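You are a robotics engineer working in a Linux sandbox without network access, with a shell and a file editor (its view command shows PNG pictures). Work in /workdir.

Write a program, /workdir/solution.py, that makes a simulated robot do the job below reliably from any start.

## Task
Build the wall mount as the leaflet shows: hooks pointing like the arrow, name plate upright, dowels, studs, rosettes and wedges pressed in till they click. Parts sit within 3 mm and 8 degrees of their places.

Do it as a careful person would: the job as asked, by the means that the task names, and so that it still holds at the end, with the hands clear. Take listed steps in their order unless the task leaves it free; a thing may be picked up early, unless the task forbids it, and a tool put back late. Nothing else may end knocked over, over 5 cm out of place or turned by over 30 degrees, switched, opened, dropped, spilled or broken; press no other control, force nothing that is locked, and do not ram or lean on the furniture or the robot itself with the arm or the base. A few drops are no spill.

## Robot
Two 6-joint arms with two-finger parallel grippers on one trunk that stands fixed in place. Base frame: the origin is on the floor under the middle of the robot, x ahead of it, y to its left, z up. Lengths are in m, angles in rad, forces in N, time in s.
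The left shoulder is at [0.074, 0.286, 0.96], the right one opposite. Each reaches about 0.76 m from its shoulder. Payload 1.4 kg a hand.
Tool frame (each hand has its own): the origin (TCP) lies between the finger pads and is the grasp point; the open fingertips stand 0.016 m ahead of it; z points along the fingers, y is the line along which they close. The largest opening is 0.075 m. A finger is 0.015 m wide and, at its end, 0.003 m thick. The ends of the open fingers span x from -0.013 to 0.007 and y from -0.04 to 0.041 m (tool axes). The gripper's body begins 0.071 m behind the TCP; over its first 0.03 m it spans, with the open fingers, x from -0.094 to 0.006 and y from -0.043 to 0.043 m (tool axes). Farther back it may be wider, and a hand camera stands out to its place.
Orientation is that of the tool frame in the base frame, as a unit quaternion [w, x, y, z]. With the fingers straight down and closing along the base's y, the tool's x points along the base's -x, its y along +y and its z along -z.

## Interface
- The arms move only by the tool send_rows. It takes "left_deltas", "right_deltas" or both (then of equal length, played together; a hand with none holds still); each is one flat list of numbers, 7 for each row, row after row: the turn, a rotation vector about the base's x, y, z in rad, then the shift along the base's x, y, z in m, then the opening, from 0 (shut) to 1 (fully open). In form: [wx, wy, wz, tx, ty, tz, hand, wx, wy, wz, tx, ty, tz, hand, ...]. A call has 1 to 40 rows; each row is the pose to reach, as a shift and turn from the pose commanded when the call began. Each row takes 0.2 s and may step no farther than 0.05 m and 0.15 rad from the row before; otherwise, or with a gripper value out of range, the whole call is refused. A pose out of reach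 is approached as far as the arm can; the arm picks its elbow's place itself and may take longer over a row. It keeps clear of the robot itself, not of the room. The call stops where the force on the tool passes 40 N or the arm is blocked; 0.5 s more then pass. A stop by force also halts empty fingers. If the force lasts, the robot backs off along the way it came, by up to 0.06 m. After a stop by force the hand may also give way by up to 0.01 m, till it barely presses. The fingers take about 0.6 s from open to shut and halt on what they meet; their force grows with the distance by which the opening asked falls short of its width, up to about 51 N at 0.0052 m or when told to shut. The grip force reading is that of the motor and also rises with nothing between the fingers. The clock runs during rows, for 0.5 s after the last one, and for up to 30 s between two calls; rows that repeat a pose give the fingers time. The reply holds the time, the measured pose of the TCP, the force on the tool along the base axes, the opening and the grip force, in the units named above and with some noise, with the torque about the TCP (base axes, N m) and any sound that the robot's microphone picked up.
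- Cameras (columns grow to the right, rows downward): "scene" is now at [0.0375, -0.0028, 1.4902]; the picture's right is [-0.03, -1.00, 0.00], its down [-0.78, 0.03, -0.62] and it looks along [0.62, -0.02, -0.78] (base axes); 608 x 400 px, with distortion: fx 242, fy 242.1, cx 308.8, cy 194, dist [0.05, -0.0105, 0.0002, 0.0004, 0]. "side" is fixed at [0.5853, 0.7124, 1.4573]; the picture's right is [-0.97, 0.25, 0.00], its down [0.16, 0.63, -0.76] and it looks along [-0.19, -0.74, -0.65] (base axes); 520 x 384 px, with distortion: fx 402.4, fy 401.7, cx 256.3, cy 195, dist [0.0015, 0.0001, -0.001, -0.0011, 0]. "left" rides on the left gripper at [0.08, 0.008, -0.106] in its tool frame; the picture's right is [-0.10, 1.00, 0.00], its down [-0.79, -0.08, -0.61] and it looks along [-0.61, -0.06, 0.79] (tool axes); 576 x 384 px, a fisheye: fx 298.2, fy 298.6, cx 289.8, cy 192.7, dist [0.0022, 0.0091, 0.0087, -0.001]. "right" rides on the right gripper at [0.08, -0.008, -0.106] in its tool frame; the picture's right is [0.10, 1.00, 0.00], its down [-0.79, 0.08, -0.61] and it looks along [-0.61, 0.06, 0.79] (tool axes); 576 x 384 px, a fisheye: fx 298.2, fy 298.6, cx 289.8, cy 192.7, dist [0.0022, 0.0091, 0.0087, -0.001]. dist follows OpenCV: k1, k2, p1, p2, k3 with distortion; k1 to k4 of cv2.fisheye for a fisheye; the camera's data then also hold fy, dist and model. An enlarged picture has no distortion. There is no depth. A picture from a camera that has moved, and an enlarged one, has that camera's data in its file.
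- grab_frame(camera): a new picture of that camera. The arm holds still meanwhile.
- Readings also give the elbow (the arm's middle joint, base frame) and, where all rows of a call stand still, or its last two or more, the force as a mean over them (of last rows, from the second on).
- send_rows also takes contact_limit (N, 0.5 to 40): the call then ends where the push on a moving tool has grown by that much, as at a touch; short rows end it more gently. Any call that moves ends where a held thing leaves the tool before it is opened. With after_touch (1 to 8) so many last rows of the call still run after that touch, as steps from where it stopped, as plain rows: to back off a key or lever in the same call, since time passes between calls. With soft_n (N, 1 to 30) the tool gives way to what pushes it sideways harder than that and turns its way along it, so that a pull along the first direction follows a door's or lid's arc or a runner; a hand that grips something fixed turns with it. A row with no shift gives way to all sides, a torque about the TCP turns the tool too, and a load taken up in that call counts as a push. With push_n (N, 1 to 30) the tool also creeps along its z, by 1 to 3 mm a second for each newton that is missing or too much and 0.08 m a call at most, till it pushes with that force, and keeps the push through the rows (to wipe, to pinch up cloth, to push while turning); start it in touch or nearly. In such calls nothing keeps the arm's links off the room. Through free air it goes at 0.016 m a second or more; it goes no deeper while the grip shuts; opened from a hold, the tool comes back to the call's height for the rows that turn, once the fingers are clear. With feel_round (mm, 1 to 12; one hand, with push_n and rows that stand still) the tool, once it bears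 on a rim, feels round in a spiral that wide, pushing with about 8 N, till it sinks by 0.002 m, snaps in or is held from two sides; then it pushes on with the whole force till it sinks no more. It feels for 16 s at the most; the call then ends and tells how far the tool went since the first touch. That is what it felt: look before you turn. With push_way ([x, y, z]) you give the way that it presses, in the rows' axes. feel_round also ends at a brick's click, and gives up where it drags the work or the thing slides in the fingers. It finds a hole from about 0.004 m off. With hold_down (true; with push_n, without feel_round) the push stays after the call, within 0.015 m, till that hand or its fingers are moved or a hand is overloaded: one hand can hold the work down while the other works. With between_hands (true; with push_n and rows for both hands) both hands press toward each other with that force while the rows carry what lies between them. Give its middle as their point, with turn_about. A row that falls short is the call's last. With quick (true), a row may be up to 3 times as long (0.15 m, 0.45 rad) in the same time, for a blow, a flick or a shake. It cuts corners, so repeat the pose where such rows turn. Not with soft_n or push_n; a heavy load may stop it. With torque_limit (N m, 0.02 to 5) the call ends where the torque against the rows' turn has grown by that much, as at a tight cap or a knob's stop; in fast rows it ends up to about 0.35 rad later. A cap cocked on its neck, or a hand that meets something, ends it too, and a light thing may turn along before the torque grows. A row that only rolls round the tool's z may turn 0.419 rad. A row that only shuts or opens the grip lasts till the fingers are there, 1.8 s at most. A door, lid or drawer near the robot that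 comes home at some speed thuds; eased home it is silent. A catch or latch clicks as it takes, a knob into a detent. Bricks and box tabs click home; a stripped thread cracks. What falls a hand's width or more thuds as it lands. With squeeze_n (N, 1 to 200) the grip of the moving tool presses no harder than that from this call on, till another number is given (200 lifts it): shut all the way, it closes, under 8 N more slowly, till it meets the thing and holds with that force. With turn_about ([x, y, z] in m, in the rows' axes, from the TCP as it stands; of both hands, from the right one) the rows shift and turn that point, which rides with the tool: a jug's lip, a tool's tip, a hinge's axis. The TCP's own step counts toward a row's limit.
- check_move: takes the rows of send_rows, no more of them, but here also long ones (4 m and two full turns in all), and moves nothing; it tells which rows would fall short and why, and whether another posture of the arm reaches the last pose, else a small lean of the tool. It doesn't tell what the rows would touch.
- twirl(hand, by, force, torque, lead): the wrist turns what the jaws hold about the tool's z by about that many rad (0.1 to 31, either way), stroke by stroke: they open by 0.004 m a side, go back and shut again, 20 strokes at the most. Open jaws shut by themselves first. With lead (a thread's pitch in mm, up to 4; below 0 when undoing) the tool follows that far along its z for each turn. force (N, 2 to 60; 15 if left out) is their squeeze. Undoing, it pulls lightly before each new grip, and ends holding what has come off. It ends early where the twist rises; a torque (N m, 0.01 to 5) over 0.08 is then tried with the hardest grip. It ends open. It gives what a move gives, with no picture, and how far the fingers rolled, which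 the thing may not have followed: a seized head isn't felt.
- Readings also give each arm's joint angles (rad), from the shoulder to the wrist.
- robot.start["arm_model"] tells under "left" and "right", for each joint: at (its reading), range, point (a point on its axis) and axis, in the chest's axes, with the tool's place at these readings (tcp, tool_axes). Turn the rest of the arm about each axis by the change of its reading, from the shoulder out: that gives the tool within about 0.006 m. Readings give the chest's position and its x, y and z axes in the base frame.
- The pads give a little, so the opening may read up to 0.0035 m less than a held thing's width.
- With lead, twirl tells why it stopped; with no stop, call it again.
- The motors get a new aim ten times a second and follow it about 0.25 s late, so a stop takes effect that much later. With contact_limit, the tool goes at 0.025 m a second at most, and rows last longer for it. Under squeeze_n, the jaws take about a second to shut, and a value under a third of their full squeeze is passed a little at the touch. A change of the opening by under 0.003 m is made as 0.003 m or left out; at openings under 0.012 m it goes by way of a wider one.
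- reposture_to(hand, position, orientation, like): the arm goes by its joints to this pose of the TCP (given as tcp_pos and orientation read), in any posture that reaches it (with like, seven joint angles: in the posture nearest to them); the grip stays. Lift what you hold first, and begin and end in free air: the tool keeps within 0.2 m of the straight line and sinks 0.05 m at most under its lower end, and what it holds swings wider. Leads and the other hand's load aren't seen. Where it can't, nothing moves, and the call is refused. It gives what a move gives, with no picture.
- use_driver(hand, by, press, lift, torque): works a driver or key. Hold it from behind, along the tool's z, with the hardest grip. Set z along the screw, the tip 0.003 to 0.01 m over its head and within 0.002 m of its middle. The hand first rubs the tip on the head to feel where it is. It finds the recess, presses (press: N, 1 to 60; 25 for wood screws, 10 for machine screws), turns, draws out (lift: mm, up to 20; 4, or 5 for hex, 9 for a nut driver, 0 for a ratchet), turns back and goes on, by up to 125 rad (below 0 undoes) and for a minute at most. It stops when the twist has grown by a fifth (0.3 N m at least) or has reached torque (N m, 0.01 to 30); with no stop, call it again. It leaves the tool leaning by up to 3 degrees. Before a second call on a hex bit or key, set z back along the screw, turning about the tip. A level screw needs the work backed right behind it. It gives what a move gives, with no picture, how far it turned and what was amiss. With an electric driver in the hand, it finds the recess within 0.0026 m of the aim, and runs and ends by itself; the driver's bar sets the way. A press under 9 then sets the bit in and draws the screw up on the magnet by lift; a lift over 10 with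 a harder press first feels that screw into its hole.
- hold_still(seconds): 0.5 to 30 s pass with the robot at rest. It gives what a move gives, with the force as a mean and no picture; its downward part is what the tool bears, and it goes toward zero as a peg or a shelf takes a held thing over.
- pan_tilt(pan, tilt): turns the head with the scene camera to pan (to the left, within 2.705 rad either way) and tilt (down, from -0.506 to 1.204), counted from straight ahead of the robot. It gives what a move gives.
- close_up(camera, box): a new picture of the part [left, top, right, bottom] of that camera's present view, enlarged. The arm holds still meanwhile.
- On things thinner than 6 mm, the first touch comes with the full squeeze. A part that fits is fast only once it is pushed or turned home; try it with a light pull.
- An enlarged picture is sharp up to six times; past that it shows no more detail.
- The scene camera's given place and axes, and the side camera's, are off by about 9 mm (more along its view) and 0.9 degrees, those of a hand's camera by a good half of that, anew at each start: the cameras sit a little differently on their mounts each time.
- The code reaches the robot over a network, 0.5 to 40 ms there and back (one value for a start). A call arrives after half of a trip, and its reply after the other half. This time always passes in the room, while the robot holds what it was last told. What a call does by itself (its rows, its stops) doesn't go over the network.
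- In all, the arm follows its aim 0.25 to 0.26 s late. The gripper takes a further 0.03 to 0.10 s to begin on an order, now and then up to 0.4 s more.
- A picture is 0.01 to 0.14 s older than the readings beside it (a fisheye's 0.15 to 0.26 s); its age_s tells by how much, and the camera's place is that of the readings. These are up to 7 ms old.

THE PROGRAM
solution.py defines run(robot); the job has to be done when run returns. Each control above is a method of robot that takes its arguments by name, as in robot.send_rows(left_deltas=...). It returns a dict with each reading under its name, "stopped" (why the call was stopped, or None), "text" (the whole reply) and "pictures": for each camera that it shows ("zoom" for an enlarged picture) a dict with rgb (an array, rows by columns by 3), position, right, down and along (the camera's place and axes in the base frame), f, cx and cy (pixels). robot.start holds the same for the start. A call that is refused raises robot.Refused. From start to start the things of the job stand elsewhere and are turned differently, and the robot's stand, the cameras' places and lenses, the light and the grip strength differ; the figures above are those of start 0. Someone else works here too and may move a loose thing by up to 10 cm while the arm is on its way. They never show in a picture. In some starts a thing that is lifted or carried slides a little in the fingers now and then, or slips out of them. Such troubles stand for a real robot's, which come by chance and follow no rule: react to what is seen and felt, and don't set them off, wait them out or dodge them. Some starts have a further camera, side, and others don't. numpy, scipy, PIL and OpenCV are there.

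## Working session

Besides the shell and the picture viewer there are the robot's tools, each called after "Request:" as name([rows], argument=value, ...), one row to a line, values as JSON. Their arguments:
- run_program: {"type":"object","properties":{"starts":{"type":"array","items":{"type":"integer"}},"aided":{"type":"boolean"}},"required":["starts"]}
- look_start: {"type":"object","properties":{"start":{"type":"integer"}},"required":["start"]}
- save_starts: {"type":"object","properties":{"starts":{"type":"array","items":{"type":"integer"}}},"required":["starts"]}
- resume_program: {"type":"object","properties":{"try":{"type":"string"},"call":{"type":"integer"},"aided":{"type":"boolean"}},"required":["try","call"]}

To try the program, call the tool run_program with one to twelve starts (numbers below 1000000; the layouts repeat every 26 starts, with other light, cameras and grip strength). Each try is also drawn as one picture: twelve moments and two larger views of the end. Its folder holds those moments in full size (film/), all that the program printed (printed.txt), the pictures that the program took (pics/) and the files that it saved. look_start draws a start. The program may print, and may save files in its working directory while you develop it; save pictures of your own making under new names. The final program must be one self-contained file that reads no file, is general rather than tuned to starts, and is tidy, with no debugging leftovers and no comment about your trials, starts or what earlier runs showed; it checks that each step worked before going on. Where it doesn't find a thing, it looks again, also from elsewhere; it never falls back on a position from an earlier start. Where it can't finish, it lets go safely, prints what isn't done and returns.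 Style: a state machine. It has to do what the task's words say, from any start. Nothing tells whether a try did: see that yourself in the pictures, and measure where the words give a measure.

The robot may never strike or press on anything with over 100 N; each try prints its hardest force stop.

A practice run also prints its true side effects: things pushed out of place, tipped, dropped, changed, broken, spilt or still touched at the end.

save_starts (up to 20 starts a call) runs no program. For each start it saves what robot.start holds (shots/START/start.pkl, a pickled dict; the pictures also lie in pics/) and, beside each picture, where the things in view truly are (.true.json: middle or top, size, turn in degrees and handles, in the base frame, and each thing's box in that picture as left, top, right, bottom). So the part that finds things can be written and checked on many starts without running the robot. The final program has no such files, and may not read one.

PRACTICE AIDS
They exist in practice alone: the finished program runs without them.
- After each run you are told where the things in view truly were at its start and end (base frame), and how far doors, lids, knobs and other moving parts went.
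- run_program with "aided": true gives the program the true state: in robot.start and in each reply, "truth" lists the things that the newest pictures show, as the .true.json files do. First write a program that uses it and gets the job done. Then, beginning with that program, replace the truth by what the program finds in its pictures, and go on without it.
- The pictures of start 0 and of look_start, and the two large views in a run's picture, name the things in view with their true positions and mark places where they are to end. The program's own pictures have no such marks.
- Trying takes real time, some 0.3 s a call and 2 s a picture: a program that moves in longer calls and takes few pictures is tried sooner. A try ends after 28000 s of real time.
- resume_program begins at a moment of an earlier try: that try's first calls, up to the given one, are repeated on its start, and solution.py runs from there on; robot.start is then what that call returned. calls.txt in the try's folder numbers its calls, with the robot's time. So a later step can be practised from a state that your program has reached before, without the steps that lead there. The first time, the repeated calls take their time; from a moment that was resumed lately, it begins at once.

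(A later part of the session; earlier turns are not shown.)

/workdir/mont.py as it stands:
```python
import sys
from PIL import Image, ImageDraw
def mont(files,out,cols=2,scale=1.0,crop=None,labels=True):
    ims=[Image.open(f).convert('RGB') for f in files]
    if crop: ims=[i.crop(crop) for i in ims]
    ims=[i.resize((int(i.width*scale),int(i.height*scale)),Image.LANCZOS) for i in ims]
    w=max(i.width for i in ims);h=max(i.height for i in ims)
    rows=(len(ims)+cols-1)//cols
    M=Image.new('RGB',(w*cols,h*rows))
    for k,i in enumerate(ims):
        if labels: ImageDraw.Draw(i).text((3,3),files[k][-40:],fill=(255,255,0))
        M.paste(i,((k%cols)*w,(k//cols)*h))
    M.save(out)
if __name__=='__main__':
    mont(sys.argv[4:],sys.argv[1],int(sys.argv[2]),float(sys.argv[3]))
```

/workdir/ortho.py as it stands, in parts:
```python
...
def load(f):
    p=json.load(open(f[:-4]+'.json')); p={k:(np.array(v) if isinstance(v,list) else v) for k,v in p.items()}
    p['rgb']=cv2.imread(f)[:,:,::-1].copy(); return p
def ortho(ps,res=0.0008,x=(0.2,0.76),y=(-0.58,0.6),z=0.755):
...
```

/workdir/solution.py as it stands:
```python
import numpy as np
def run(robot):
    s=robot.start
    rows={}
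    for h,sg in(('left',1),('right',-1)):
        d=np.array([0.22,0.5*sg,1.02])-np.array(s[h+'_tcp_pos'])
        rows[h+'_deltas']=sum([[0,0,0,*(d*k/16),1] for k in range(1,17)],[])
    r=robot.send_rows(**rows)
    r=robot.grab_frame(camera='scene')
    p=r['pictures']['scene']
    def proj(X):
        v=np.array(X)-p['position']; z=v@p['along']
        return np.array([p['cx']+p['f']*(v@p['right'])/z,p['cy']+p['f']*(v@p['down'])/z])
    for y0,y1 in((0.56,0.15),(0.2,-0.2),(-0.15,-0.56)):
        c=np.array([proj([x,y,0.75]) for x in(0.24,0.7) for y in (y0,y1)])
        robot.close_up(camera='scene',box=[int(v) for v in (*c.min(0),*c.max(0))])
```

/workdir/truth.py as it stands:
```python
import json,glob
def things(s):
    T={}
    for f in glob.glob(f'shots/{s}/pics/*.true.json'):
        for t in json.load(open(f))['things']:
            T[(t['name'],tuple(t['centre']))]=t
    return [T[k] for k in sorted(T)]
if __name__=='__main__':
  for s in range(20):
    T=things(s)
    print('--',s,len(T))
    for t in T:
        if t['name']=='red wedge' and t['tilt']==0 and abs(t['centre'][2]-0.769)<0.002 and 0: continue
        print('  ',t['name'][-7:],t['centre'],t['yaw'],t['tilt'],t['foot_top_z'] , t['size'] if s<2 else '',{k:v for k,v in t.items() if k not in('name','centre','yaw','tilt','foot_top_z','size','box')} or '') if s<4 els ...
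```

View /workdir/v/o0.png

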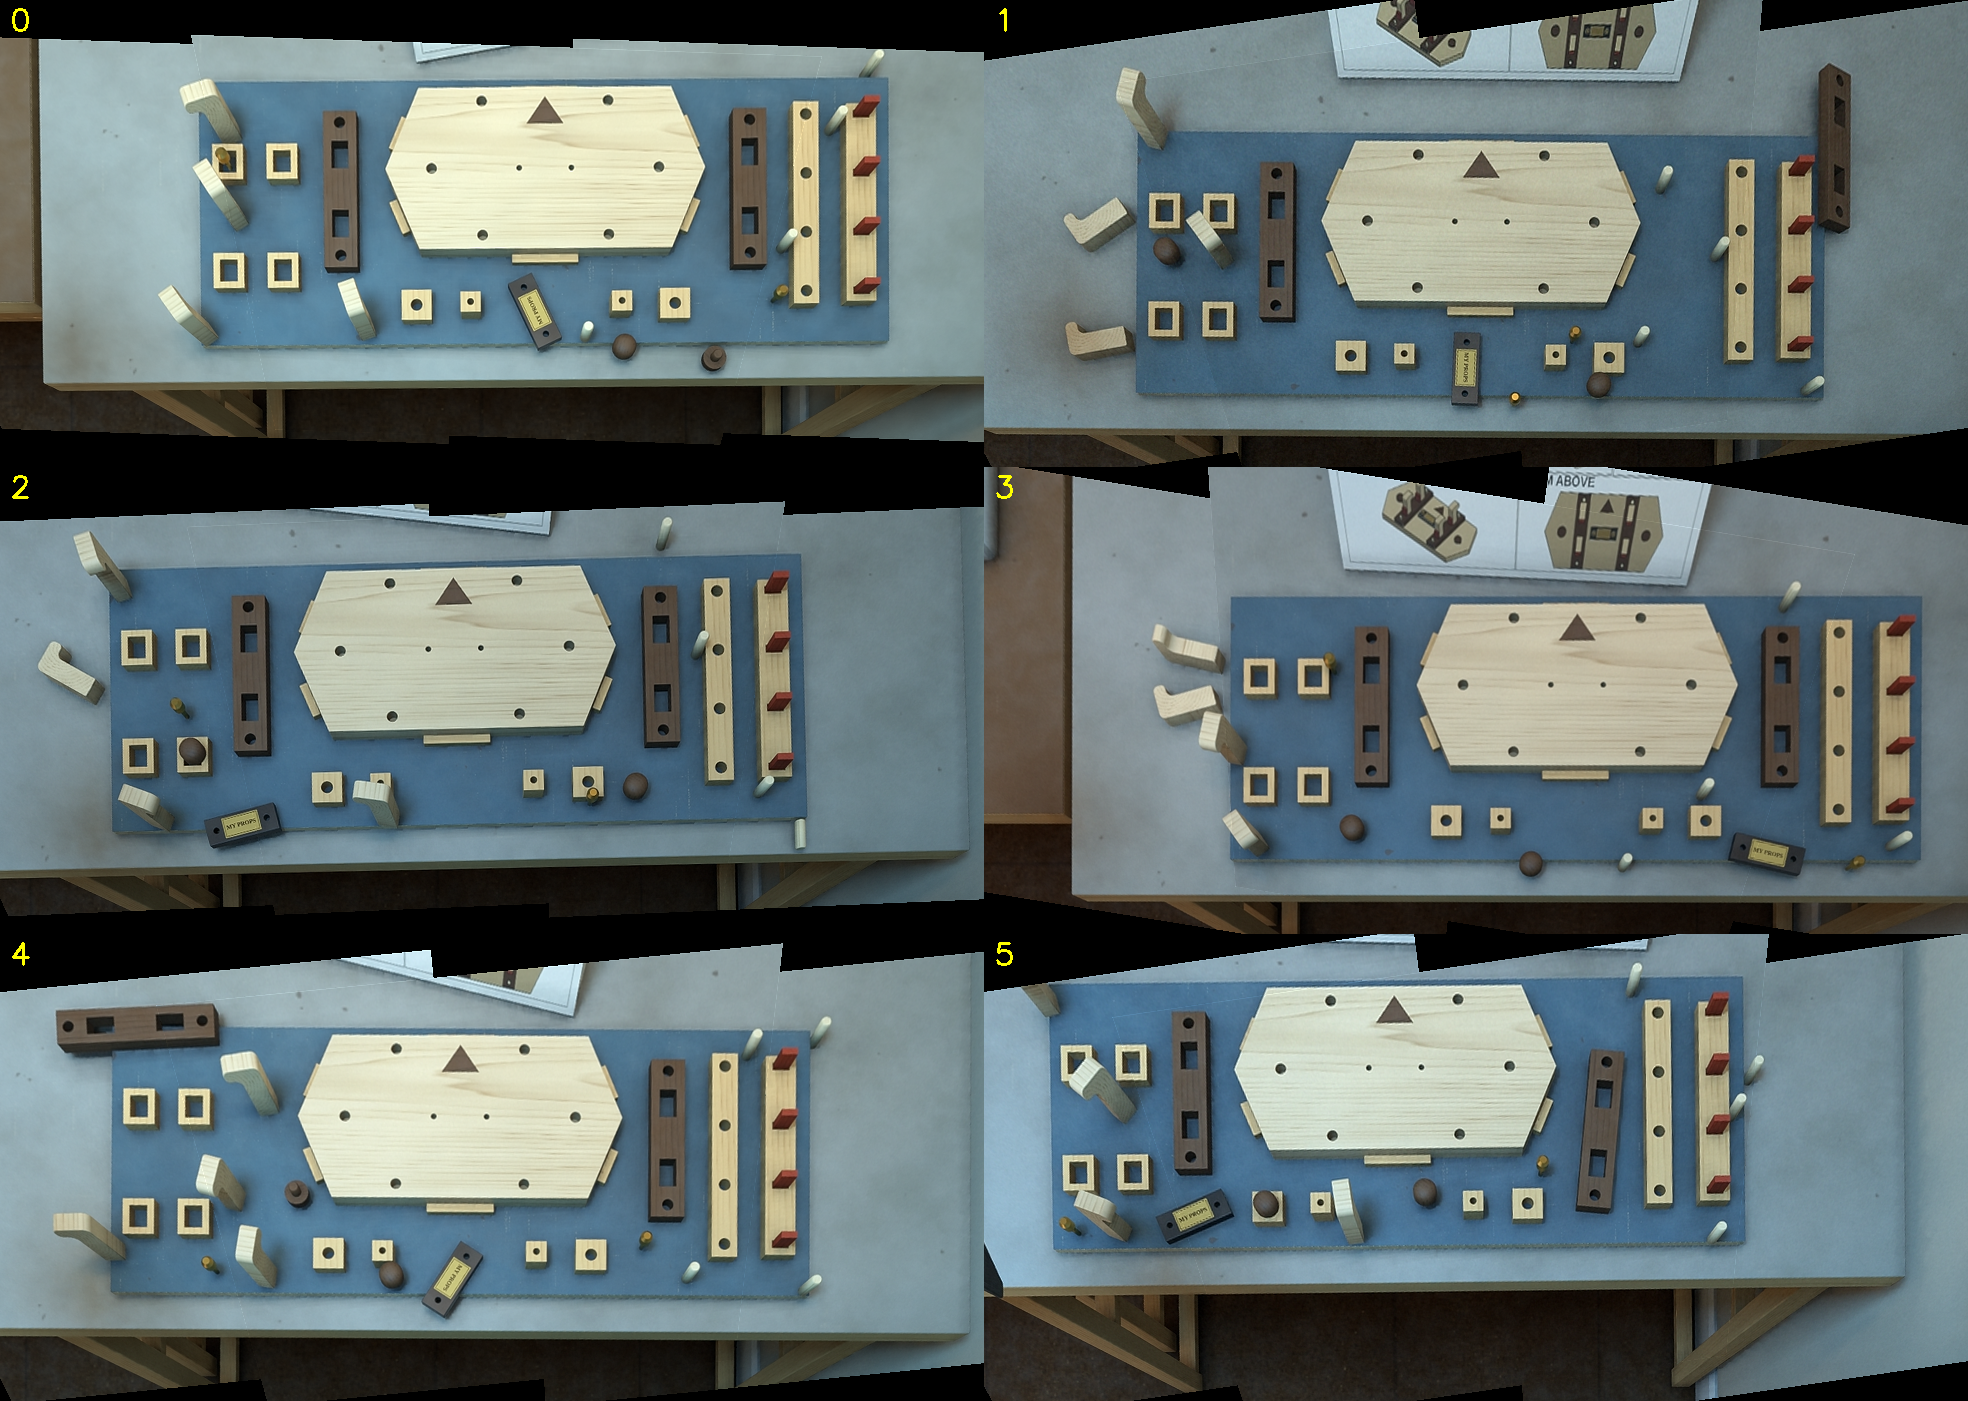

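View /workdir/v/o6.png

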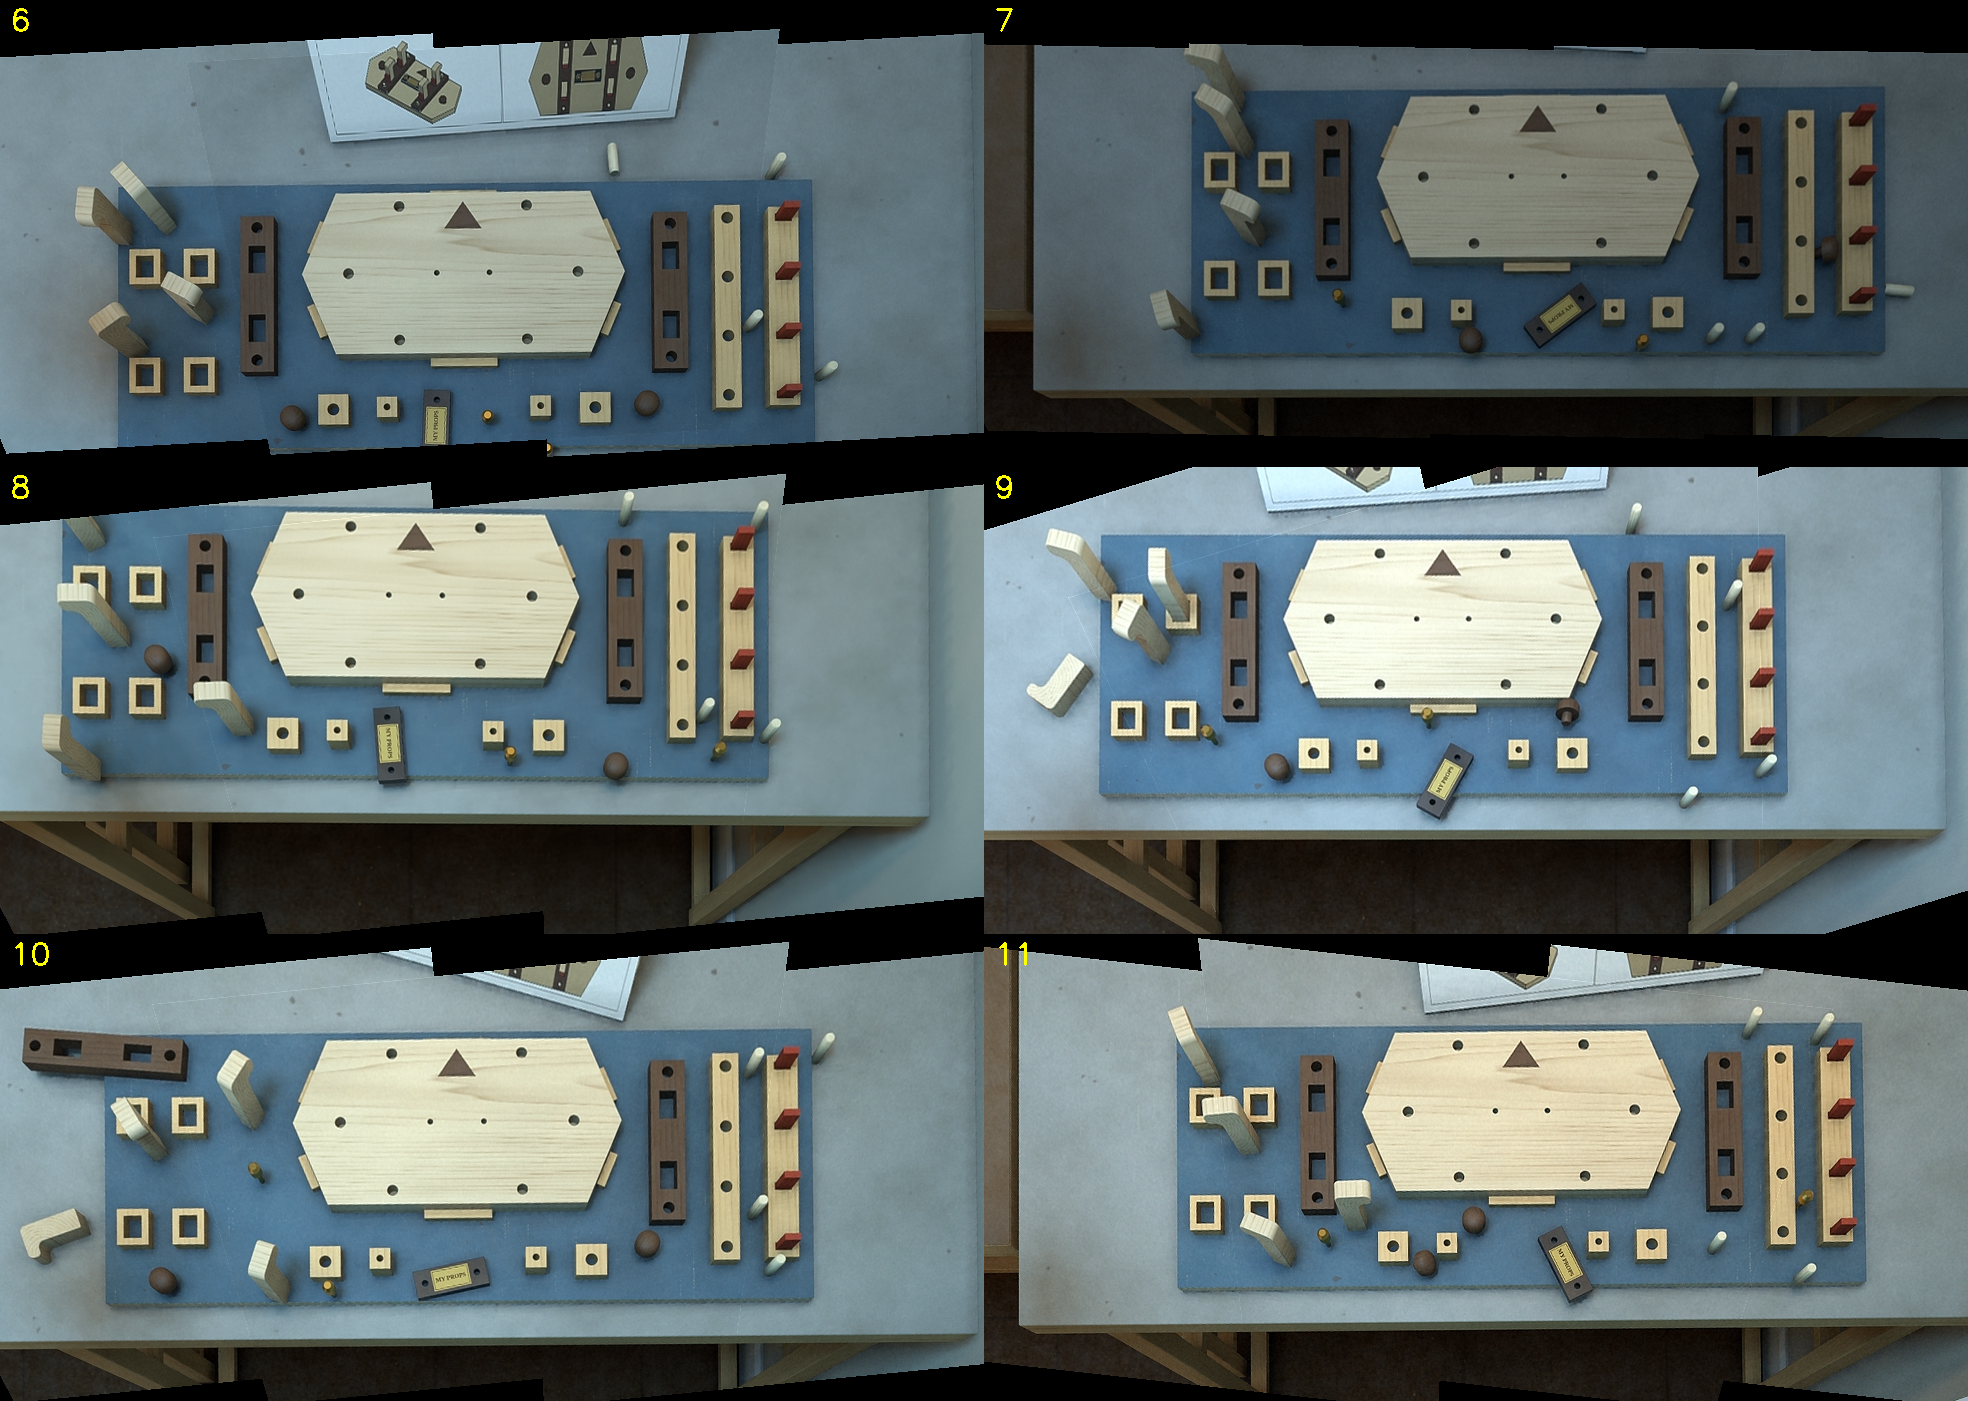

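View /workdir/v/o12.png

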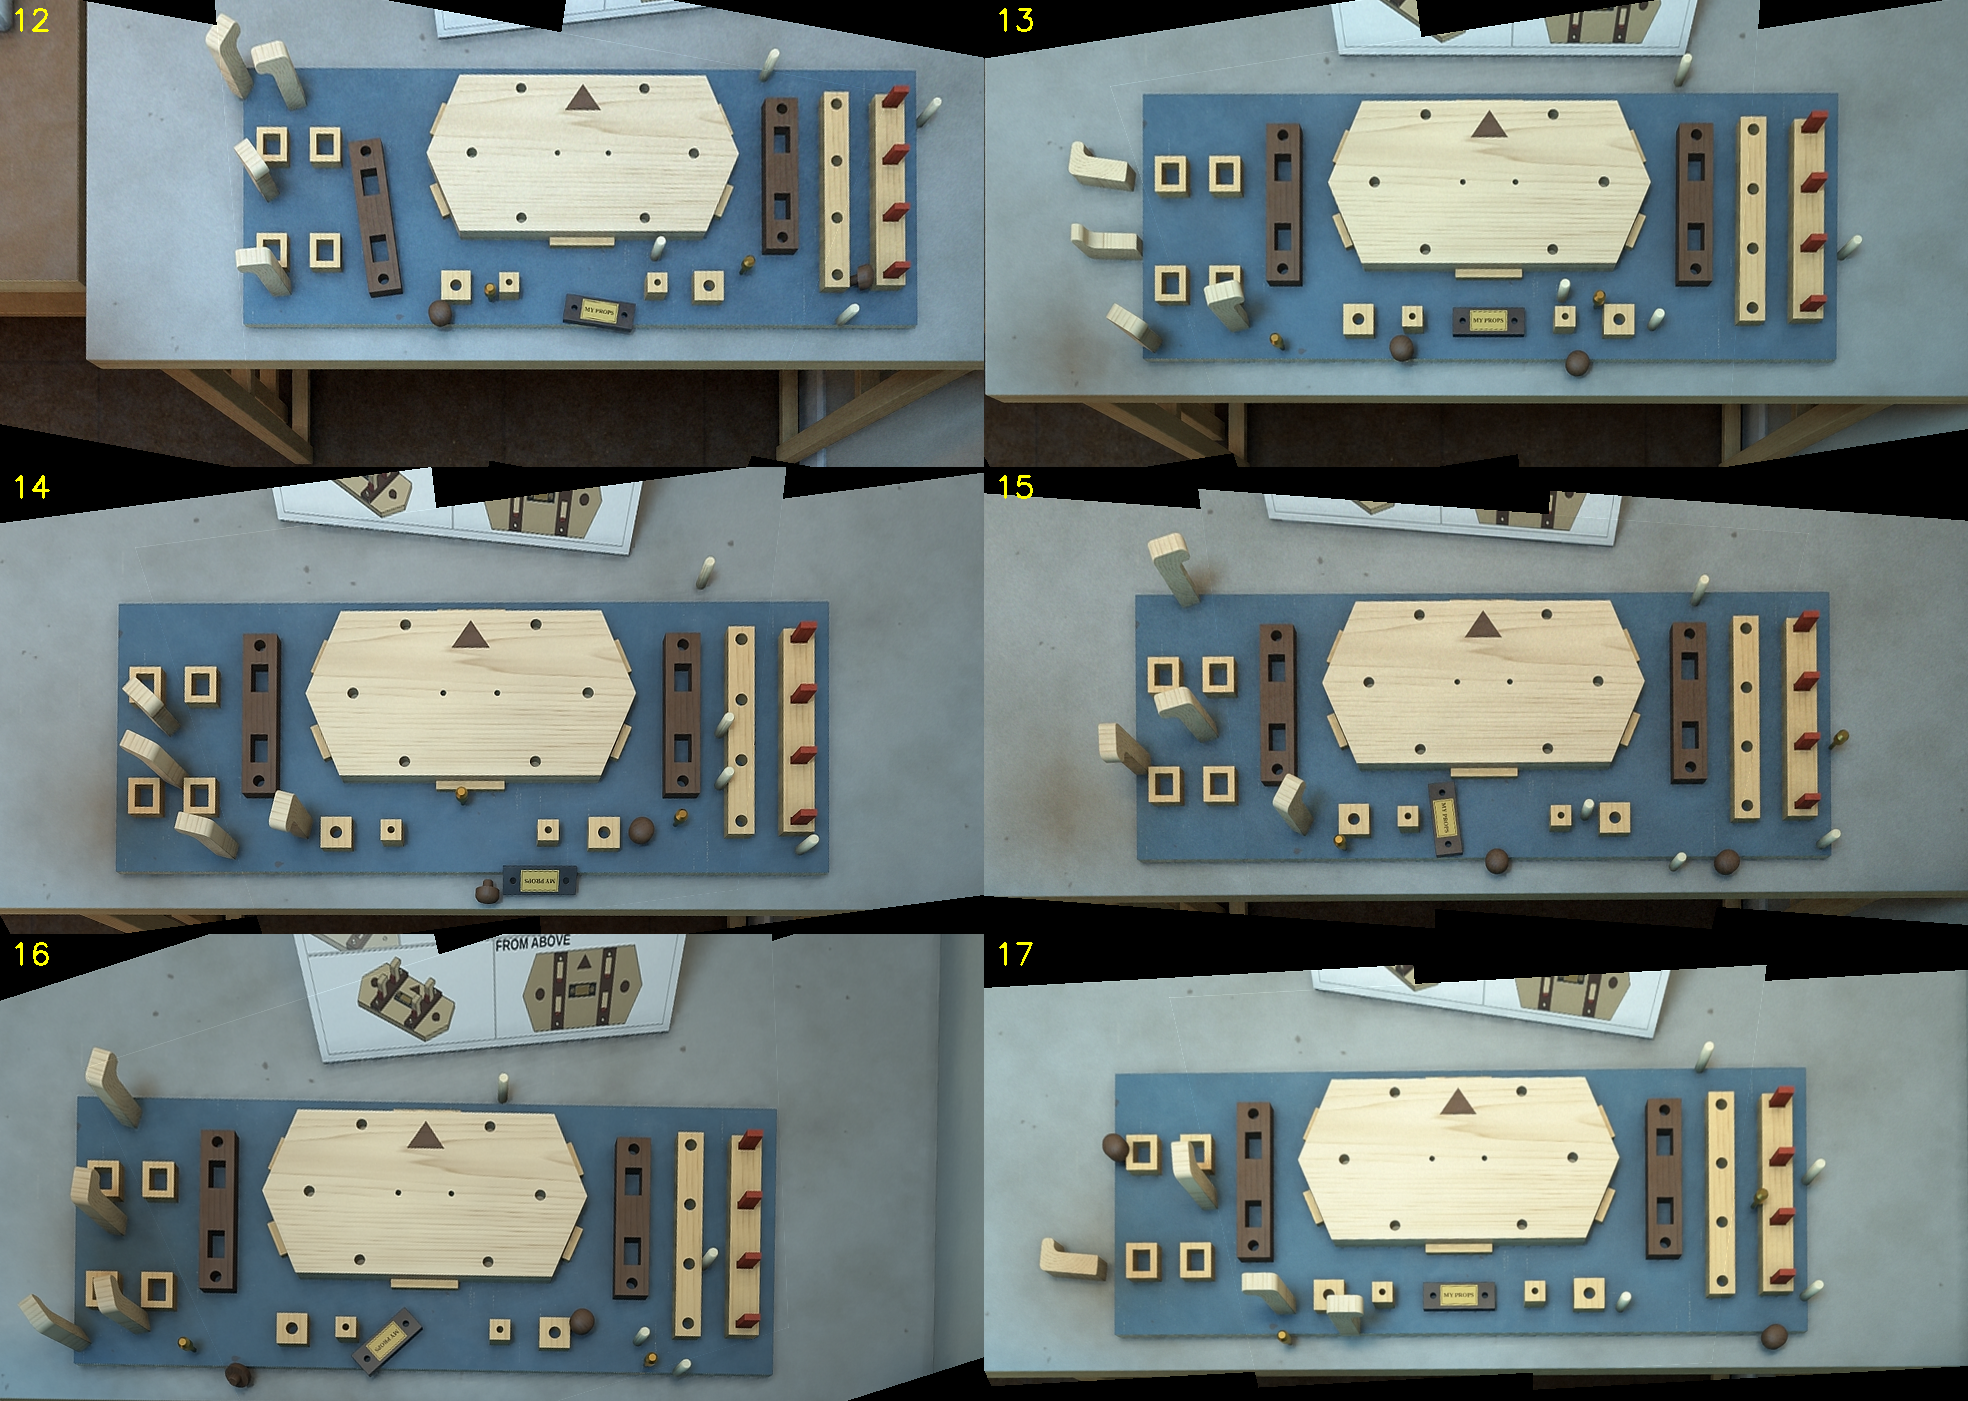

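View /workdir/v/o18.png

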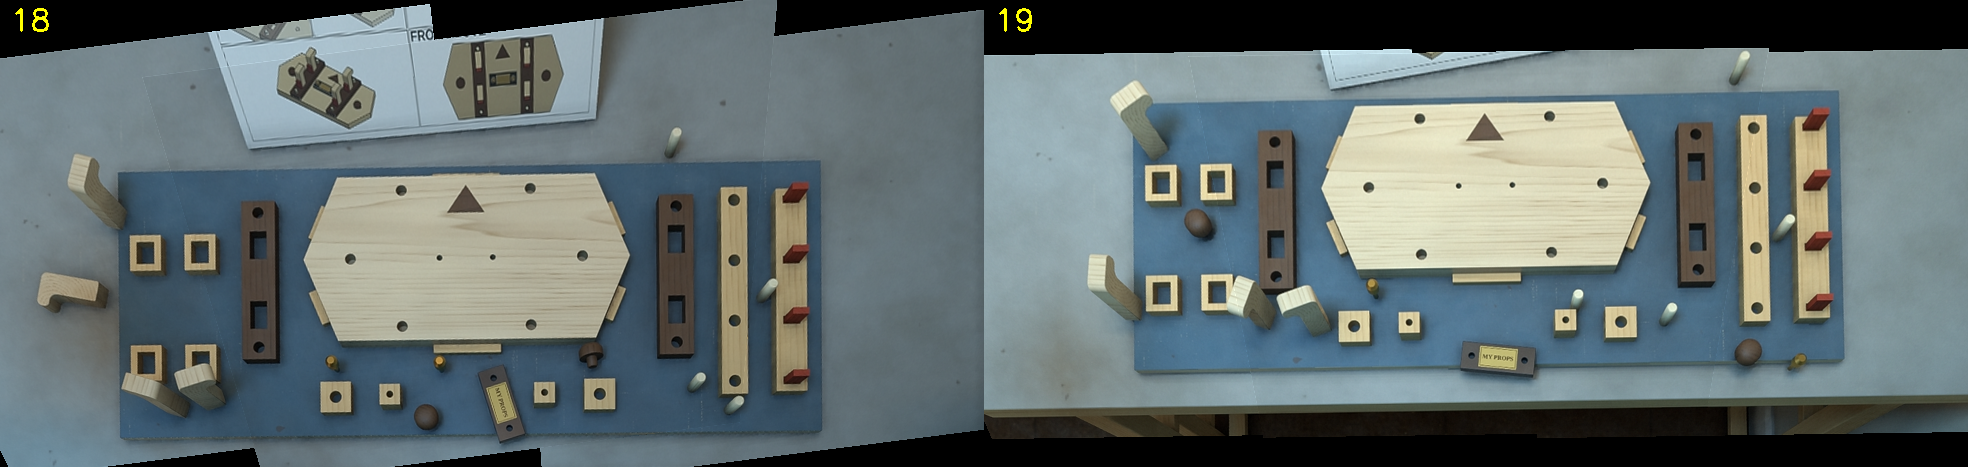

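```bash
cd /workdir
cat > kin.py <<'E'
import numpy as np, pickle
from scipy.spatial.transform import Rotation as Rot
np.set_printoptions(precision=4,suppress=True,linewidth=200)
for s in (0,7):
  d=pickle.load(open(f'shots/{s}/start.pkl','rb'))
  for h in('left','right'):
    m=d['arm_model'][h]
    idx=[0,1,3,4,5,6]
    ax=np.array(m['axis'])[idx];pt=np.array(m['point'])[idx];at=np.array(m['at'])[idx]
    ax/=np.linalg.norm(ax,axis=1)[:,None]
    T=np.eye(4);T[:3,:3]=np.array(m['tool_axes']).T;T[:3,3]=m['tcp']
    q=np.array([0,0,np.pi/2,np.pi/2,np.pi/2,0])
    M=np.eye(4)
    for i in range(6):
        print(h,i,M[:3,:3]@ax[i],M[:3,:3]@pt[i]+M[:3,3])
        R=Rot.from_rotvec(ax[i]*(q[i]-at[i])).as_matrix();A=np.eye(4);A[:3,:3]=R;A[:3,3]=pt[i]-R@pt[i];M=M@A
    print((M@T)[:3])
E
python3 kin.py
```

```text
left 0 [ 0.  0. -1.] [ 0.06    0.3    -0.0409]
left 1 [-0.0001  1.      0.    ] [0.08 0.3  0.  ]
left 2 [-0.0001  1.     -0.    ] [0.08   0.2999 0.264 ]
left 3 [-0.0001  1.     -0.    ] [0.3251 0.3    0.324 ]
left 4 [ 1.      0.0001 -0.    ] [0.3645 0.3    0.25  ]
left 5 [0.0001 0.     1.    ] [0.3251 0.3    0.2147]
[[-1.     -0.0001 -0.0001  0.281 ]
 [-0.0001  1.     -0.      0.3001]
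 [ 0.0001 -0.0001 -1.      0.0837]]
right 0 [0. 0. 1.] [ 0.06   -0.3    -0.0409]
right 1 [0. 1. 0.] [ 0.08 -0.3  -0.  ]
right 2 [ 0.  1. -0.] [ 0.08  -0.3    0.264]
right 3 [0. 1. 0.] [ 0.325 -0.3    0.324]
right 4 [-1.      0.0001  0.0001] [ 0.3645 -0.3     0.25  ]
right 5 [-0.     -0.0001 -1.    ] [ 0.325  -0.3     0.2147]
[[-1.      0.0001 -0.      0.281 ]
 [ 0.0001  1.     -0.0001 -0.3   ]
 [ 0.     -0.0001 -1.      0.0837]]
left 0 [ 0.  0. -1.] [ 0.06    0.3    -0.0409]
left 1 [-0.  1.  0.] [0.08 0.3  0.  ]
left 2 [-0.  1. -0.] [0.08  0.3   0.264]
left 3 [-0.  1.  0.] [0.325 0.3   0.324]
left 4 [ 1.  0. -0.] [0.3644 0.3    0.25  ]
left 5 [-0.      0.0001  1.    ] [0.325  0.3    0.2147]
[[-1.      0.      0.      0.281 ]
 [ 0.      1.     -0.0001  0.3   ]
 [-0.     -0.0001 -1.      0.0837]]
right 0 [0. 0. 1.] [ 0.06   -0.3    -0.0409]
right 1 [0. 1. 0.] [ 0.08 -0.3   0.  ]
right 2 [0. 1. 0.] [ 0.08  -0.3    0.264]
right 3 [0. 1. 0.] [ 0.325  -0.3     0.3239]
right 4 [-1.      0.      0.0001] [ 0.3646 -0.3     0.25  ]
right 5 [-0.0001 -0.     -1.    ] [ 0.325  -0.3     0.2146]
[[-1.      0.     -0.0001  0.281 ]
 [ 0.      1.     -0.     -0.3001]
 [ 0.     -0.     -1.      0.0836]]
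```

```bash
cd /workdir; cat > kin.py <<'E'
import numpy as np
from scipy.spatial.transform import Rotation as Rot
np.set_printoptions(precision=4,suppress=True,linewidth=200)
LO=np.array([-2.583,-1.536,0.035,-1.536,0.035,-2.059]);HI=np.array([3.019,2.059,3.054,1.536,3.107,2.059])
Q0=np.array([0,0,np.pi/2,np.pi/2,np.pi/2,0])
def geo(h):
    s=1 if h=='left' else -1
    ax=np.array([[0,0,-s],[0,1,0],[0,1,0],[0,1,0],[s,0,0],[0,0,s]],float)
    pt=np.array([[.06,.3*s,.96],[.08,.3*s,.96],[.08,.3*s,1.224],[.325,.3*s,1.284],[.325,.3*s,1.21],[.325,.3*s,1.21]])
    T=np.diag([-1.,1,-1,1]);T[:3,3]=[.281,.3*s,1.0437]
    return ax,pt,T
def fk(h,q):
    ax,pt,T=geo(h);M=np.eye(4)
    for i in range(6):
        R=Rot.from_rotvec(ax[i]*(q[i]-Q0[i])).as_matrix();A=np.eye(4);A[:3,:3]=R;A[:3,3]=pt[i]-R@pt[i];M=M@A
    return M@T
def ik(h,T):
    s=1 if h=='left' else -1
    x,z,p=T[:3,0],T[:3,2],T[:3,3]
    w=p-0.1663*z-0.044*x-[.06,.3*s,.96]
    a=np.arctan2(w[1],w[0]);er=np.array([np.cos(a),np.sin(a),0]);et=np.array([-np.sin(a),np.cos(a),0])
    zr,zt,zv=z@er,z@et,z[2]
    ph=np.arctan2(zr,-zv)   # forward pitch
    r=np.hypot(w[0],w[1])-0.02-0.074*np.sin(ph);v=w[2]+0.074*np.cos(ph)
    L1,L2=0.264,np.hypot(.245,.06);D=np.hypot(r,v)
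    c=(D*D-L1*L1-L2*L2)/(2*L1*L2)
    if abs(c)>1: return None,L1+L2-D
    b=np.arccos(c);e1=np.arctan2(v,r)+np.arctan2(L2*np.sin(b),L1+L2*np.cos(b))
    q2=np.pi/2-e1;q3=b+np.arctan2(.06,.245)
    q4=np.pi/2-ph-q2-(q3-np.pi/2)
    q5=np.pi/2+s*np.arcsin(zt)
    e5=np.cos(ph)*er+np.sin(ph)*np.array([0,0,1.])
    q6=-s*np.arctan2(x@np.cross(z,-e5),x@-e5)
    return np.array([-s*a,q2,q3,q4,q5,q6]),L1+L2-D
def pose(p,yaw,tilt):
    T=np.eye(4);T[:3,:3]=Rot.from_euler('ZY',[yaw,-tilt]).as_matrix()@np.diag([-1.,1,-1]);T[:3,3]=p;return T
if __name__=='__main__':
    for h in('left','right'):
        q=np.array([.3,.5,1.2,.6,1.2,.7]);print(ik(h,fk(h,q)))
    print('max radius from J1 axis; rows tilt (+ = camera down), cols yaw rel. to the radial')
    Y=range(0,181,15);print('    ',*['%5d'%y for y in Y])
    for t in range(-50,61,10):
        row=[]
        for y in Y:
            best=0
            for r in np.arange(.3,.8,.004):
                q,m=ik('left',pose([.06+r,.3,.795],np.radians(y),np.radians(t)))
                if q is not None and m>0.004 and (q>LO+.03).all() and (q<HI-.03).all(): best=r
            row.append(best)
        print('%4d'%t,*['%.3f'%b for b in row])
E
python3 kin.py
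```

```text
(array([0.3, 0.5, 1.2, 0.6, 1.2, 0.7]), np.float64(0.058285166729010074))
(array([0.3, 0.5, 1.2, 0.6, 1.2, 0.7]), np.float64(0.058285166729010074))
max radius from J1 axis; rows tilt (+ = camera down), cols yaw rel. to the radial
         0    15    30    45    60    75    90   105   120   135   150   165   180
 -50 0.000 0.000 0.000 0.000 0.332 0.396 0.480 0.548 0.616 0.320 0.000 0.000 0.000
 -40 0.000 0.000 0.308 0.336 0.380 0.436 0.496 0.548 0.604 0.316 0.000 0.000 0.000
 -30 0.340 0.344 0.360 0.384 0.420 0.464 0.504 0.548 0.592 0.000 0.000 0.000 0.000
 -20 0.392 0.396 0.408 0.428 0.452 0.484 0.512 0.548 0.580 0.000 0.000 0.000 0.000
 -10 0.440 0.444 0.452 0.464 0.480 0.496 0.520 0.540 0.564 0.000 0.000 0.000 0.000
   0 0.480 0.484 0.488 0.492 0.500 0.512 0.524 0.536 0.544 0.000 0.000 0.000 0.000
  10 0.524 0.524 0.524 0.524 0.524 0.524 0.524 0.524 0.000 0.000 0.000 0.000 0.000
  20 0.564 0.564 0.560 0.552 0.544 0.532 0.524 0.512 0.000 0.000 0.000 0.000 0.000
  30 0.608 0.604 0.596 0.584 0.564 0.544 0.520 0.496 0.000 0.000 0.000 0.000 0.000
  40 0.648 0.644 0.632 0.612 0.584 0.548 0.512 0.000 0.000 0.000 0.000 0.000 0.000
  50 0.684 0.680 0.664 0.640 0.600 0.552 0.500 0.000 0.000 0.000 0.000 0.000 0.000
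  60 0.716 0.712 0.692 0.664 0.616 0.552 0.000 0.000 0.000 0.000 0.000 0.000 0.000
```

```bash
cd /workdir; cat > /tmp/f.py <<'E'
import sys; sys.path.insert(0,'/workdir')
from kin import *
cam=np.array([0.03,0,1.48]);rng=np.random.default_rng(0)
for name,axis,sg in(('y+',1,1),('y-',1,-1),('x+',0,1),('x-',0,-1),('z-',2,-1)):
    best=None
    for k in range(20000):
        p=rng.uniform([.3,-.15,1.02],[.5,.3,1.25]);d=p-cam;d/=np.linalg.norm(d)
        v=np.cross(d,rng.normal(size=3));v/=np.linalg.norm(v)
        R=np.zeros((3,3));R[:,axis]=sg*d;R[:,(axis+1)%3]=v;R[:,(axis+2)%3]=np.cross(sg*d,v)
        T=np.eye(4);T[:3,:3]=R;T[:3,3]=p+R@np.array([.02,0,.06])
        q,m=ik('left',T)
        if q is None or T[0,3]>.5: continue
        sc=min((q-LO).min(),(HI-q).min(),m*5)
        if best is None or sc>best[0]: best=(sc,q,T)
    print(name,best[0],list(best[1].round(3).tolist()),best[2][:3,3])
E
python3 /tmp/f.py
```

```text
y+ 0.8796148912945132 [0.701, -0.095, 1.958, -0.656, 0.944, 0.949] [ 0.308  -0.0748  1.2527]
y- 0.1035333704703707 [0.938, 0.662, 1.826, -1.405, 1.062, -1.955] [ 0.3677 -0.1966  1.1367]
x+ 0.9260757568330633 [0.592, -0.33, 2.128, -0.484, 0.984, -0.745] [0.368  0.0118 1.2399]
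x- 0.4686500717271235 [0.092, -0.176, 1.556, 1.012, 0.504, 1.468] [0.322  0.1083 1.2375]
z- -1.0732996888829174 [-0.146, 0.972, 2.105, 2.609, 1.15, 0.073] [0.2918 0.2624 1.0785]
```

```bash
cd /workdir; mkdir -p exp; cat > exp/base.py <<'E'
import pickle, time, os
def quat(R):
    q=Rot.from_matrix(R).as_quat();return [float(q[3]),*map(float,q[:3])]
def read(r,h):
    T=np.eye(4);q=r[h+'_orientation'];T[:3,:3]=Rot.from_quat([*q[1:],q[0]]).as_matrix();T[:3,3]=r[h+'_tcp_pos'];return T
def joints(r,h): return np.array(r[h+'_joint angles'])[[0,1,3,4,5,6]]
class B:
    def __init__(s,robot):
        s.robot=robot;s.r=robot.start;s.cmd={h:read(s.r,h) for h in('left','right')};s.open={'left':1.,'right':1.};s.log=[]
    def go(s,h,T,op=None,step=0.03,turn=0.12,hold=0,**kw):
        if op is not None: s.open[h]=op
        C=s.cmd[h];d=T[:3,3]-C[:3,3];w=Rot.from_matrix(T[:3,:3]@C[:3,:3].T).as_rotvec()
        n=int(max(1,np.ceil(np.linalg.norm(d)/step),np.ceil(np.linalg.norm(w)/turn)))
        rows=[]
        for k in list(range(1,n+1))+[n]*hold: rows+=[*map(float,w*k/n),*map(float,d*k/n),float(s.open[h])]
        s.r=s.robot.send_rows(**{h+'_deltas':rows},**kw);s.cmd[h]=T.copy();return s.r
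    def rep(s,h,T):
        s.r=s.robot.reposture_to(hand=h,position=[float(v) for v in T[:3,3]],orientation=quat(T[:3,:3]));s.cmd[h]=T.copy();return s.r
    def err(s,h):
        T=read(s.r,h);C=s.cmd[h]
        return np.r_[(T[:3,3]-C[:3,3])*1000,np.degrees(Rot.from_matrix(T[:3,:3]@C[:3,:3].T).as_rotvec())].round(2)
    def pic(s,cam,box=None,tag=''):
        if box is None: r=s.robot.grab_frame(camera=cam);p=r['pictures'][cam]
        else: r=s.robot.close_up(camera=cam,box=[int(v) for v in box]);p=r['pictures']['zoom']
        s.log.append(dict(tag=tag,cam=cam,zoom=box is not None,pic=p,r={k:v for k,v in s.r.items() if k!='pictures'},cmd={h:T.copy() for h,T in s.cmd.items()}));return p
    def save(s): pickle.dump(s.log,open('log.pkl','wb'))
def proj(p,X):
    v=np.array(X)-p['position']; z=v@p['along']
    return np.array([p['cx']+p['f']*(v@p['right'])/z,p['cy']+p['f']*(v@p['down'])/z])
E
cat > exp/mk.sh <<'E'
#!/bin/bash
cd /workdir; (sed '/^if __name__/,$d' kin.py; cat exp/base.py $1) > solution.py
E
chmod +x exp/mk.sh
cat > exp/e1.py <<'E'
def run(robot):
    print(os.getcwd(),os.listdir('.'),os.cpu_count())
    t=time.time();a=np.random.rand(1000,1000);[np.sin(a) for _ in range(20)];print('cpu',time.time()-t)
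    b=B(robot)
    b.go('right',pose([.22,-.5,1.02],0,0));print(b.err('right'))
    r=robot.pan_tilt(pan=0.0,tilt=0.75);print(r['pictures'].keys())
    for q in([0.701,-0.095,1.958,-0.656,0.944,0.949],[0.592,-0.33,2.128,-0.484,0.984,-0.745],[0.092,-0.176,1.556,1.012,0.504,1.468]):
        T=fk('left',np.array(q));t=time.time()
        r=b.rep('left',T);print('rep',b.err('left'),r['clock'],time.time()-t,r['stopped'])
        for op in(1,0.16):
            t=time.time();b.go('left',T,op=op,hold=3);print(b.err('left'),b.r['left_finger_gap'],time.time()-t)
            t=time.time();p=b.pic('scene');c=proj(p,T[:3,3]+T[:3,:3]@[0,0,-.085]);print('pic',time.time()-t)
            w=0.21/np.linalg.norm(T[:3,3]-p['position'])*p['f']
            b.pic('scene',[max(0,c[0]-w),max(0,c[1]-w*.66),min(607,c[0]+w),min(399,c[1]+w*.66)],'grip')
    b.rep('left',pose([.4,.1,.9],-.3,.3))
    for op in(1,.6,.3,.16,0):
        b.go('left',b.cmd['left'],op=op,hold=4);b.pic('left',tag='f');print(b.r['left_finger_gap'],b.r['left_grip_force'])
    b.pic('left',[240,150,340,216],'fz')
    print(b.r['text'])
    b.save()
E
exp/mk.sh exp/e1.py
```

```text
(no output)
```

Request:
run_program(starts=[11])

```text
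start 11: the program ran to its end; ended at 29 s after 35 calls; force stops 0; side effects: none; picture: runs/005_start11/film.png
truly, at the start (base frame, m): walnut batten middle [0.518, 0.193, 0.758], turned -90.0 degrees; pine hook middle [0.415, 0.14, 0.786], turned -178.0 degrees; pine hook middle [0.509, 0.286, 0.786], turned 5.0 degrees; walnut batten middle [0.518, -0.297, 0.758], turned -90.0 degrees; pine hook middle [0.603, 0.328, 0.786], turned -70.0 degrees; pine hook middle [0.377, 0.243, 0.786], turned -22.0 degrees; name plate middle [0.36, -0.104, 0.755], turned -154.0 degrees; maple dowel middle [0.34, -0.387, 0.768], turned -166.0 degrees; maple dowel middle [0.378, -0.283, 0.768], turned -44.0 degrees; maple dowel middle [0.634, -0.413, 0.768], turned -27.0 degrees; maple dowel middle [0.642, -0.329, 0.768], turned 5.0 degrees; red wedge middle [0.393, -0.43, 0.769], turned -90.0 degrees; red wedge middle [0.463, -0.43, 0.769], turned -90.0 degrees; red wedge middle [0.533, -0.43, 0.769], turned -90.0 degrees; red wedge middle [0.603, -0.43, 0.769], turned -90.0 degrees; brass stud middle [0.388, 0.183, 0.766], turned 153.0 degrees
truly, at the end (base frame, m): walnut batten middle [0.518, 0.193, 0.758], turned -90.0 degrees; pine hook middle [0.415, 0.14, 0.786], turned -178.0 degrees; pine hook middle [0.509, 0.286, 0.786], turned 5.0 degrees; walnut batten middle [0.518, -0.297, 0.758], turned -90.0 degrees; pine hook middle [0.603, 0.328, 0.786], turned -70.0 degrees; pine hook middle [0.377, 0.243, 0.786], turned -22.0 degrees; name plate middle [0.36, -0.104, 0.755], turned -154.0 degrees; maple dowel middle [0.34, -0.387, 0.768], turned -166.0 degrees; maple dowel middle [0.378, -0.283, 0.768], turned -44.0 degrees; maple dowel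 middle [0.634, -0.413, 0.768], turned -27.0 degrees; maple dowel middle [0.642, -0.329, 0.768], turned 5.0 degrees; red wedge middle [0.393, -0.43, 0.769], turned -90.0 degrees; red wedge middle [0.463, -0.43, 0.769], turned -90.0 degrees; red wedge middle [0.533, -0.43, 0.769], turned -90.0 degrees; red wedge middle [0.603, -0.43, 0.769], turned -90.0 degrees; brass stud middle [0.388, 0.183, 0.766], turned 153.0 degrees
/workdir/runs/005_start11 ['.link', 'solution.py', 'printed.txt', 'pics'] 2
cpu 0.29918909072875977
[-0.7  -0.5   0.2  -0.23  0.   -0.11]
dict_keys([])
rep [ 0.92  0.22  0.27 -0.15  0.03  0.3 ] 6.0 1.6879165172576904 None
[ 0.72 -0.18 -0.03 -0.09  0.22  0.31] 0.0749 1.5486111640930176
pic 0.7575898170471191
[ 0.42 -0.08 -0.03 -0.03 -0.07  0.09] 0.0118 1.551844835281372
pic 0.7193305492401123
rep [-0.2  -0.26  1.    0.08 -0.18 -0.14] 10.5 0.9240193367004395 None
[-0.1   0.14 -0.5   0.09 -0.09 -0.07] 0.0749 1.0590260028839111
pic 0.687807559967041
[-0.4  -0.26 -0.6   0.19 -0.09 -0.27] 0.0118 1.6025581359863281
pic 0.6714787483215332
rep [ 0.23  0.16 -0.52  0.07 -0.07  0.2 ] 15.5 1.102917194366455 None
[ 0.13  0.26  0.38  0.13 -0.15  0.07] 0.0746 0.850961446762085
pic 0.6892709732055664
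[ 0.23  0.26  0.38  0.13 -0.15  0.07] 0.0125 1.3206024169921875
pic 0.6751728057861328
0.0749 0.1
0.0449 0.0
0.0228 0.1
0.0118 0.0
0.0 42.6
clock: 29.2
left_tcp_pos: [0.3997, 0.0999, 0.8998]
left_orientation: [0.148, 0.148, 0.978, -0.021]
left_wrist_force: [-0.1, -0.8, -0.6]
left_mean force: [0.1, 0.05, -0.11]
left_ft_torque: [0.01, 0.0, -0.02]
left_finger_gap: 0.0
left_grip_force: 42.6
left_joint angles: [0.538, 0.394, 0.0, 1.662, 0.794, 1.642, 0.227]
left_elbow: [0.1641, 0.2379, 1.2039]
right_tcp_pos: [0.2198, -0.5008, 1.0204]
right_orientation: [0.0, 0.0, 1.0, -0.002]
right_wrist_force: [-0.9, -0.2, 0.5]
right_mean force: [-0.17, 0.3, -0.15]
right_ft_torque: [-0.01, 0.02, 0.02]
right_finger_gap: 0.0749
right_grip_force: 0.0
right_joint angles: [-0.777, 0.061, 0.0, 1.604, 1.475, 1.573, -0.775]
right_elbow: [0.0862, -0.3249, 1.2238]
left joints allow a turn about the tool's z of: [2.269, -1.92]
chest position: [-0.0, 0.0001, 0.9599]
chest axes: [[1.0, 0.0, 0.0], [0.0, 1.0, 0.0], [0.0, 0.0, 1.0]]
head pan, tilt: [-0.002, 0.75]
```

```bash
cd /workdir; d=$(ls -d runs/* | tail -1); ls $d; head -32 $d/printed.txt | cut -c1-200
```

```text
calls.txt
film
film.png
log.pkl
pics
printed.txt
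solution.py
/workdir/runs/005_start11 ['.link', 'solution.py', 'printed.txt', 'pics'] 2
cpu 0.29918909072875977
[-0.7  -0.5   0.2  -0.23  0.   -0.11]
dict_keys([])
rep [ 0.92  0.22  0.27 -0.15  0.03  0.3 ] 6.0 1.6879165172576904 None
[ 0.72 -0.18 -0.03 -0.09  0.22  0.31] 0.0749 1.5486111640930176
pic 0.7575898170471191
[ 0.42 -0.08 -0.03 -0.03 -0.07  0.09] 0.0118 1.551844835281372
pic 0.7193305492401123
rep [-0.2  -0.26  1.    0.08 -0.18 -0.14] 10.5 0.9240193367004395 None
[-0.1   0.14 -0.5   0.09 -0.09 -0.07] 0.0749 1.0590260028839111
pic 0.687807559967041
[-0.4  -0.26 -0.6   0.19 -0.09 -0.27] 0.0118 1.6025581359863281
pic 0.6714787483215332
rep [ 0.23  0.16 -0.52  0.07 -0.07  0.2 ] 15.5 1.102917194366455 None
[ 0.13  0.26  0.38  0.13 -0.15  0.07] 0.0746 0.850961446762085
pic 0.6892709732055664
[ 0.23  0.26  0.38  0.13 -0.15  0.07] 0.0125 1.3206024169921875
pic 0.6751728057861328
0.0749 0.1
0.0449 0.0
0.0228 0.1
0.0118 0.0
0.0 42.6
clock: 29.2
left_tcp_pos: [0.3997, 0.0999, 0.8998]
left_orientation: [0.148, 0.148, 0.978, -0.021]
left_wrist_force: [-0.1, -0.8, -0.6]
left_mean force: [0.1, 0.05, -0.11]
left_ft_torque: [0.01, 0.0, -0.02]
left_finger_gap: 0.0
left_grip_force: 42.6
```

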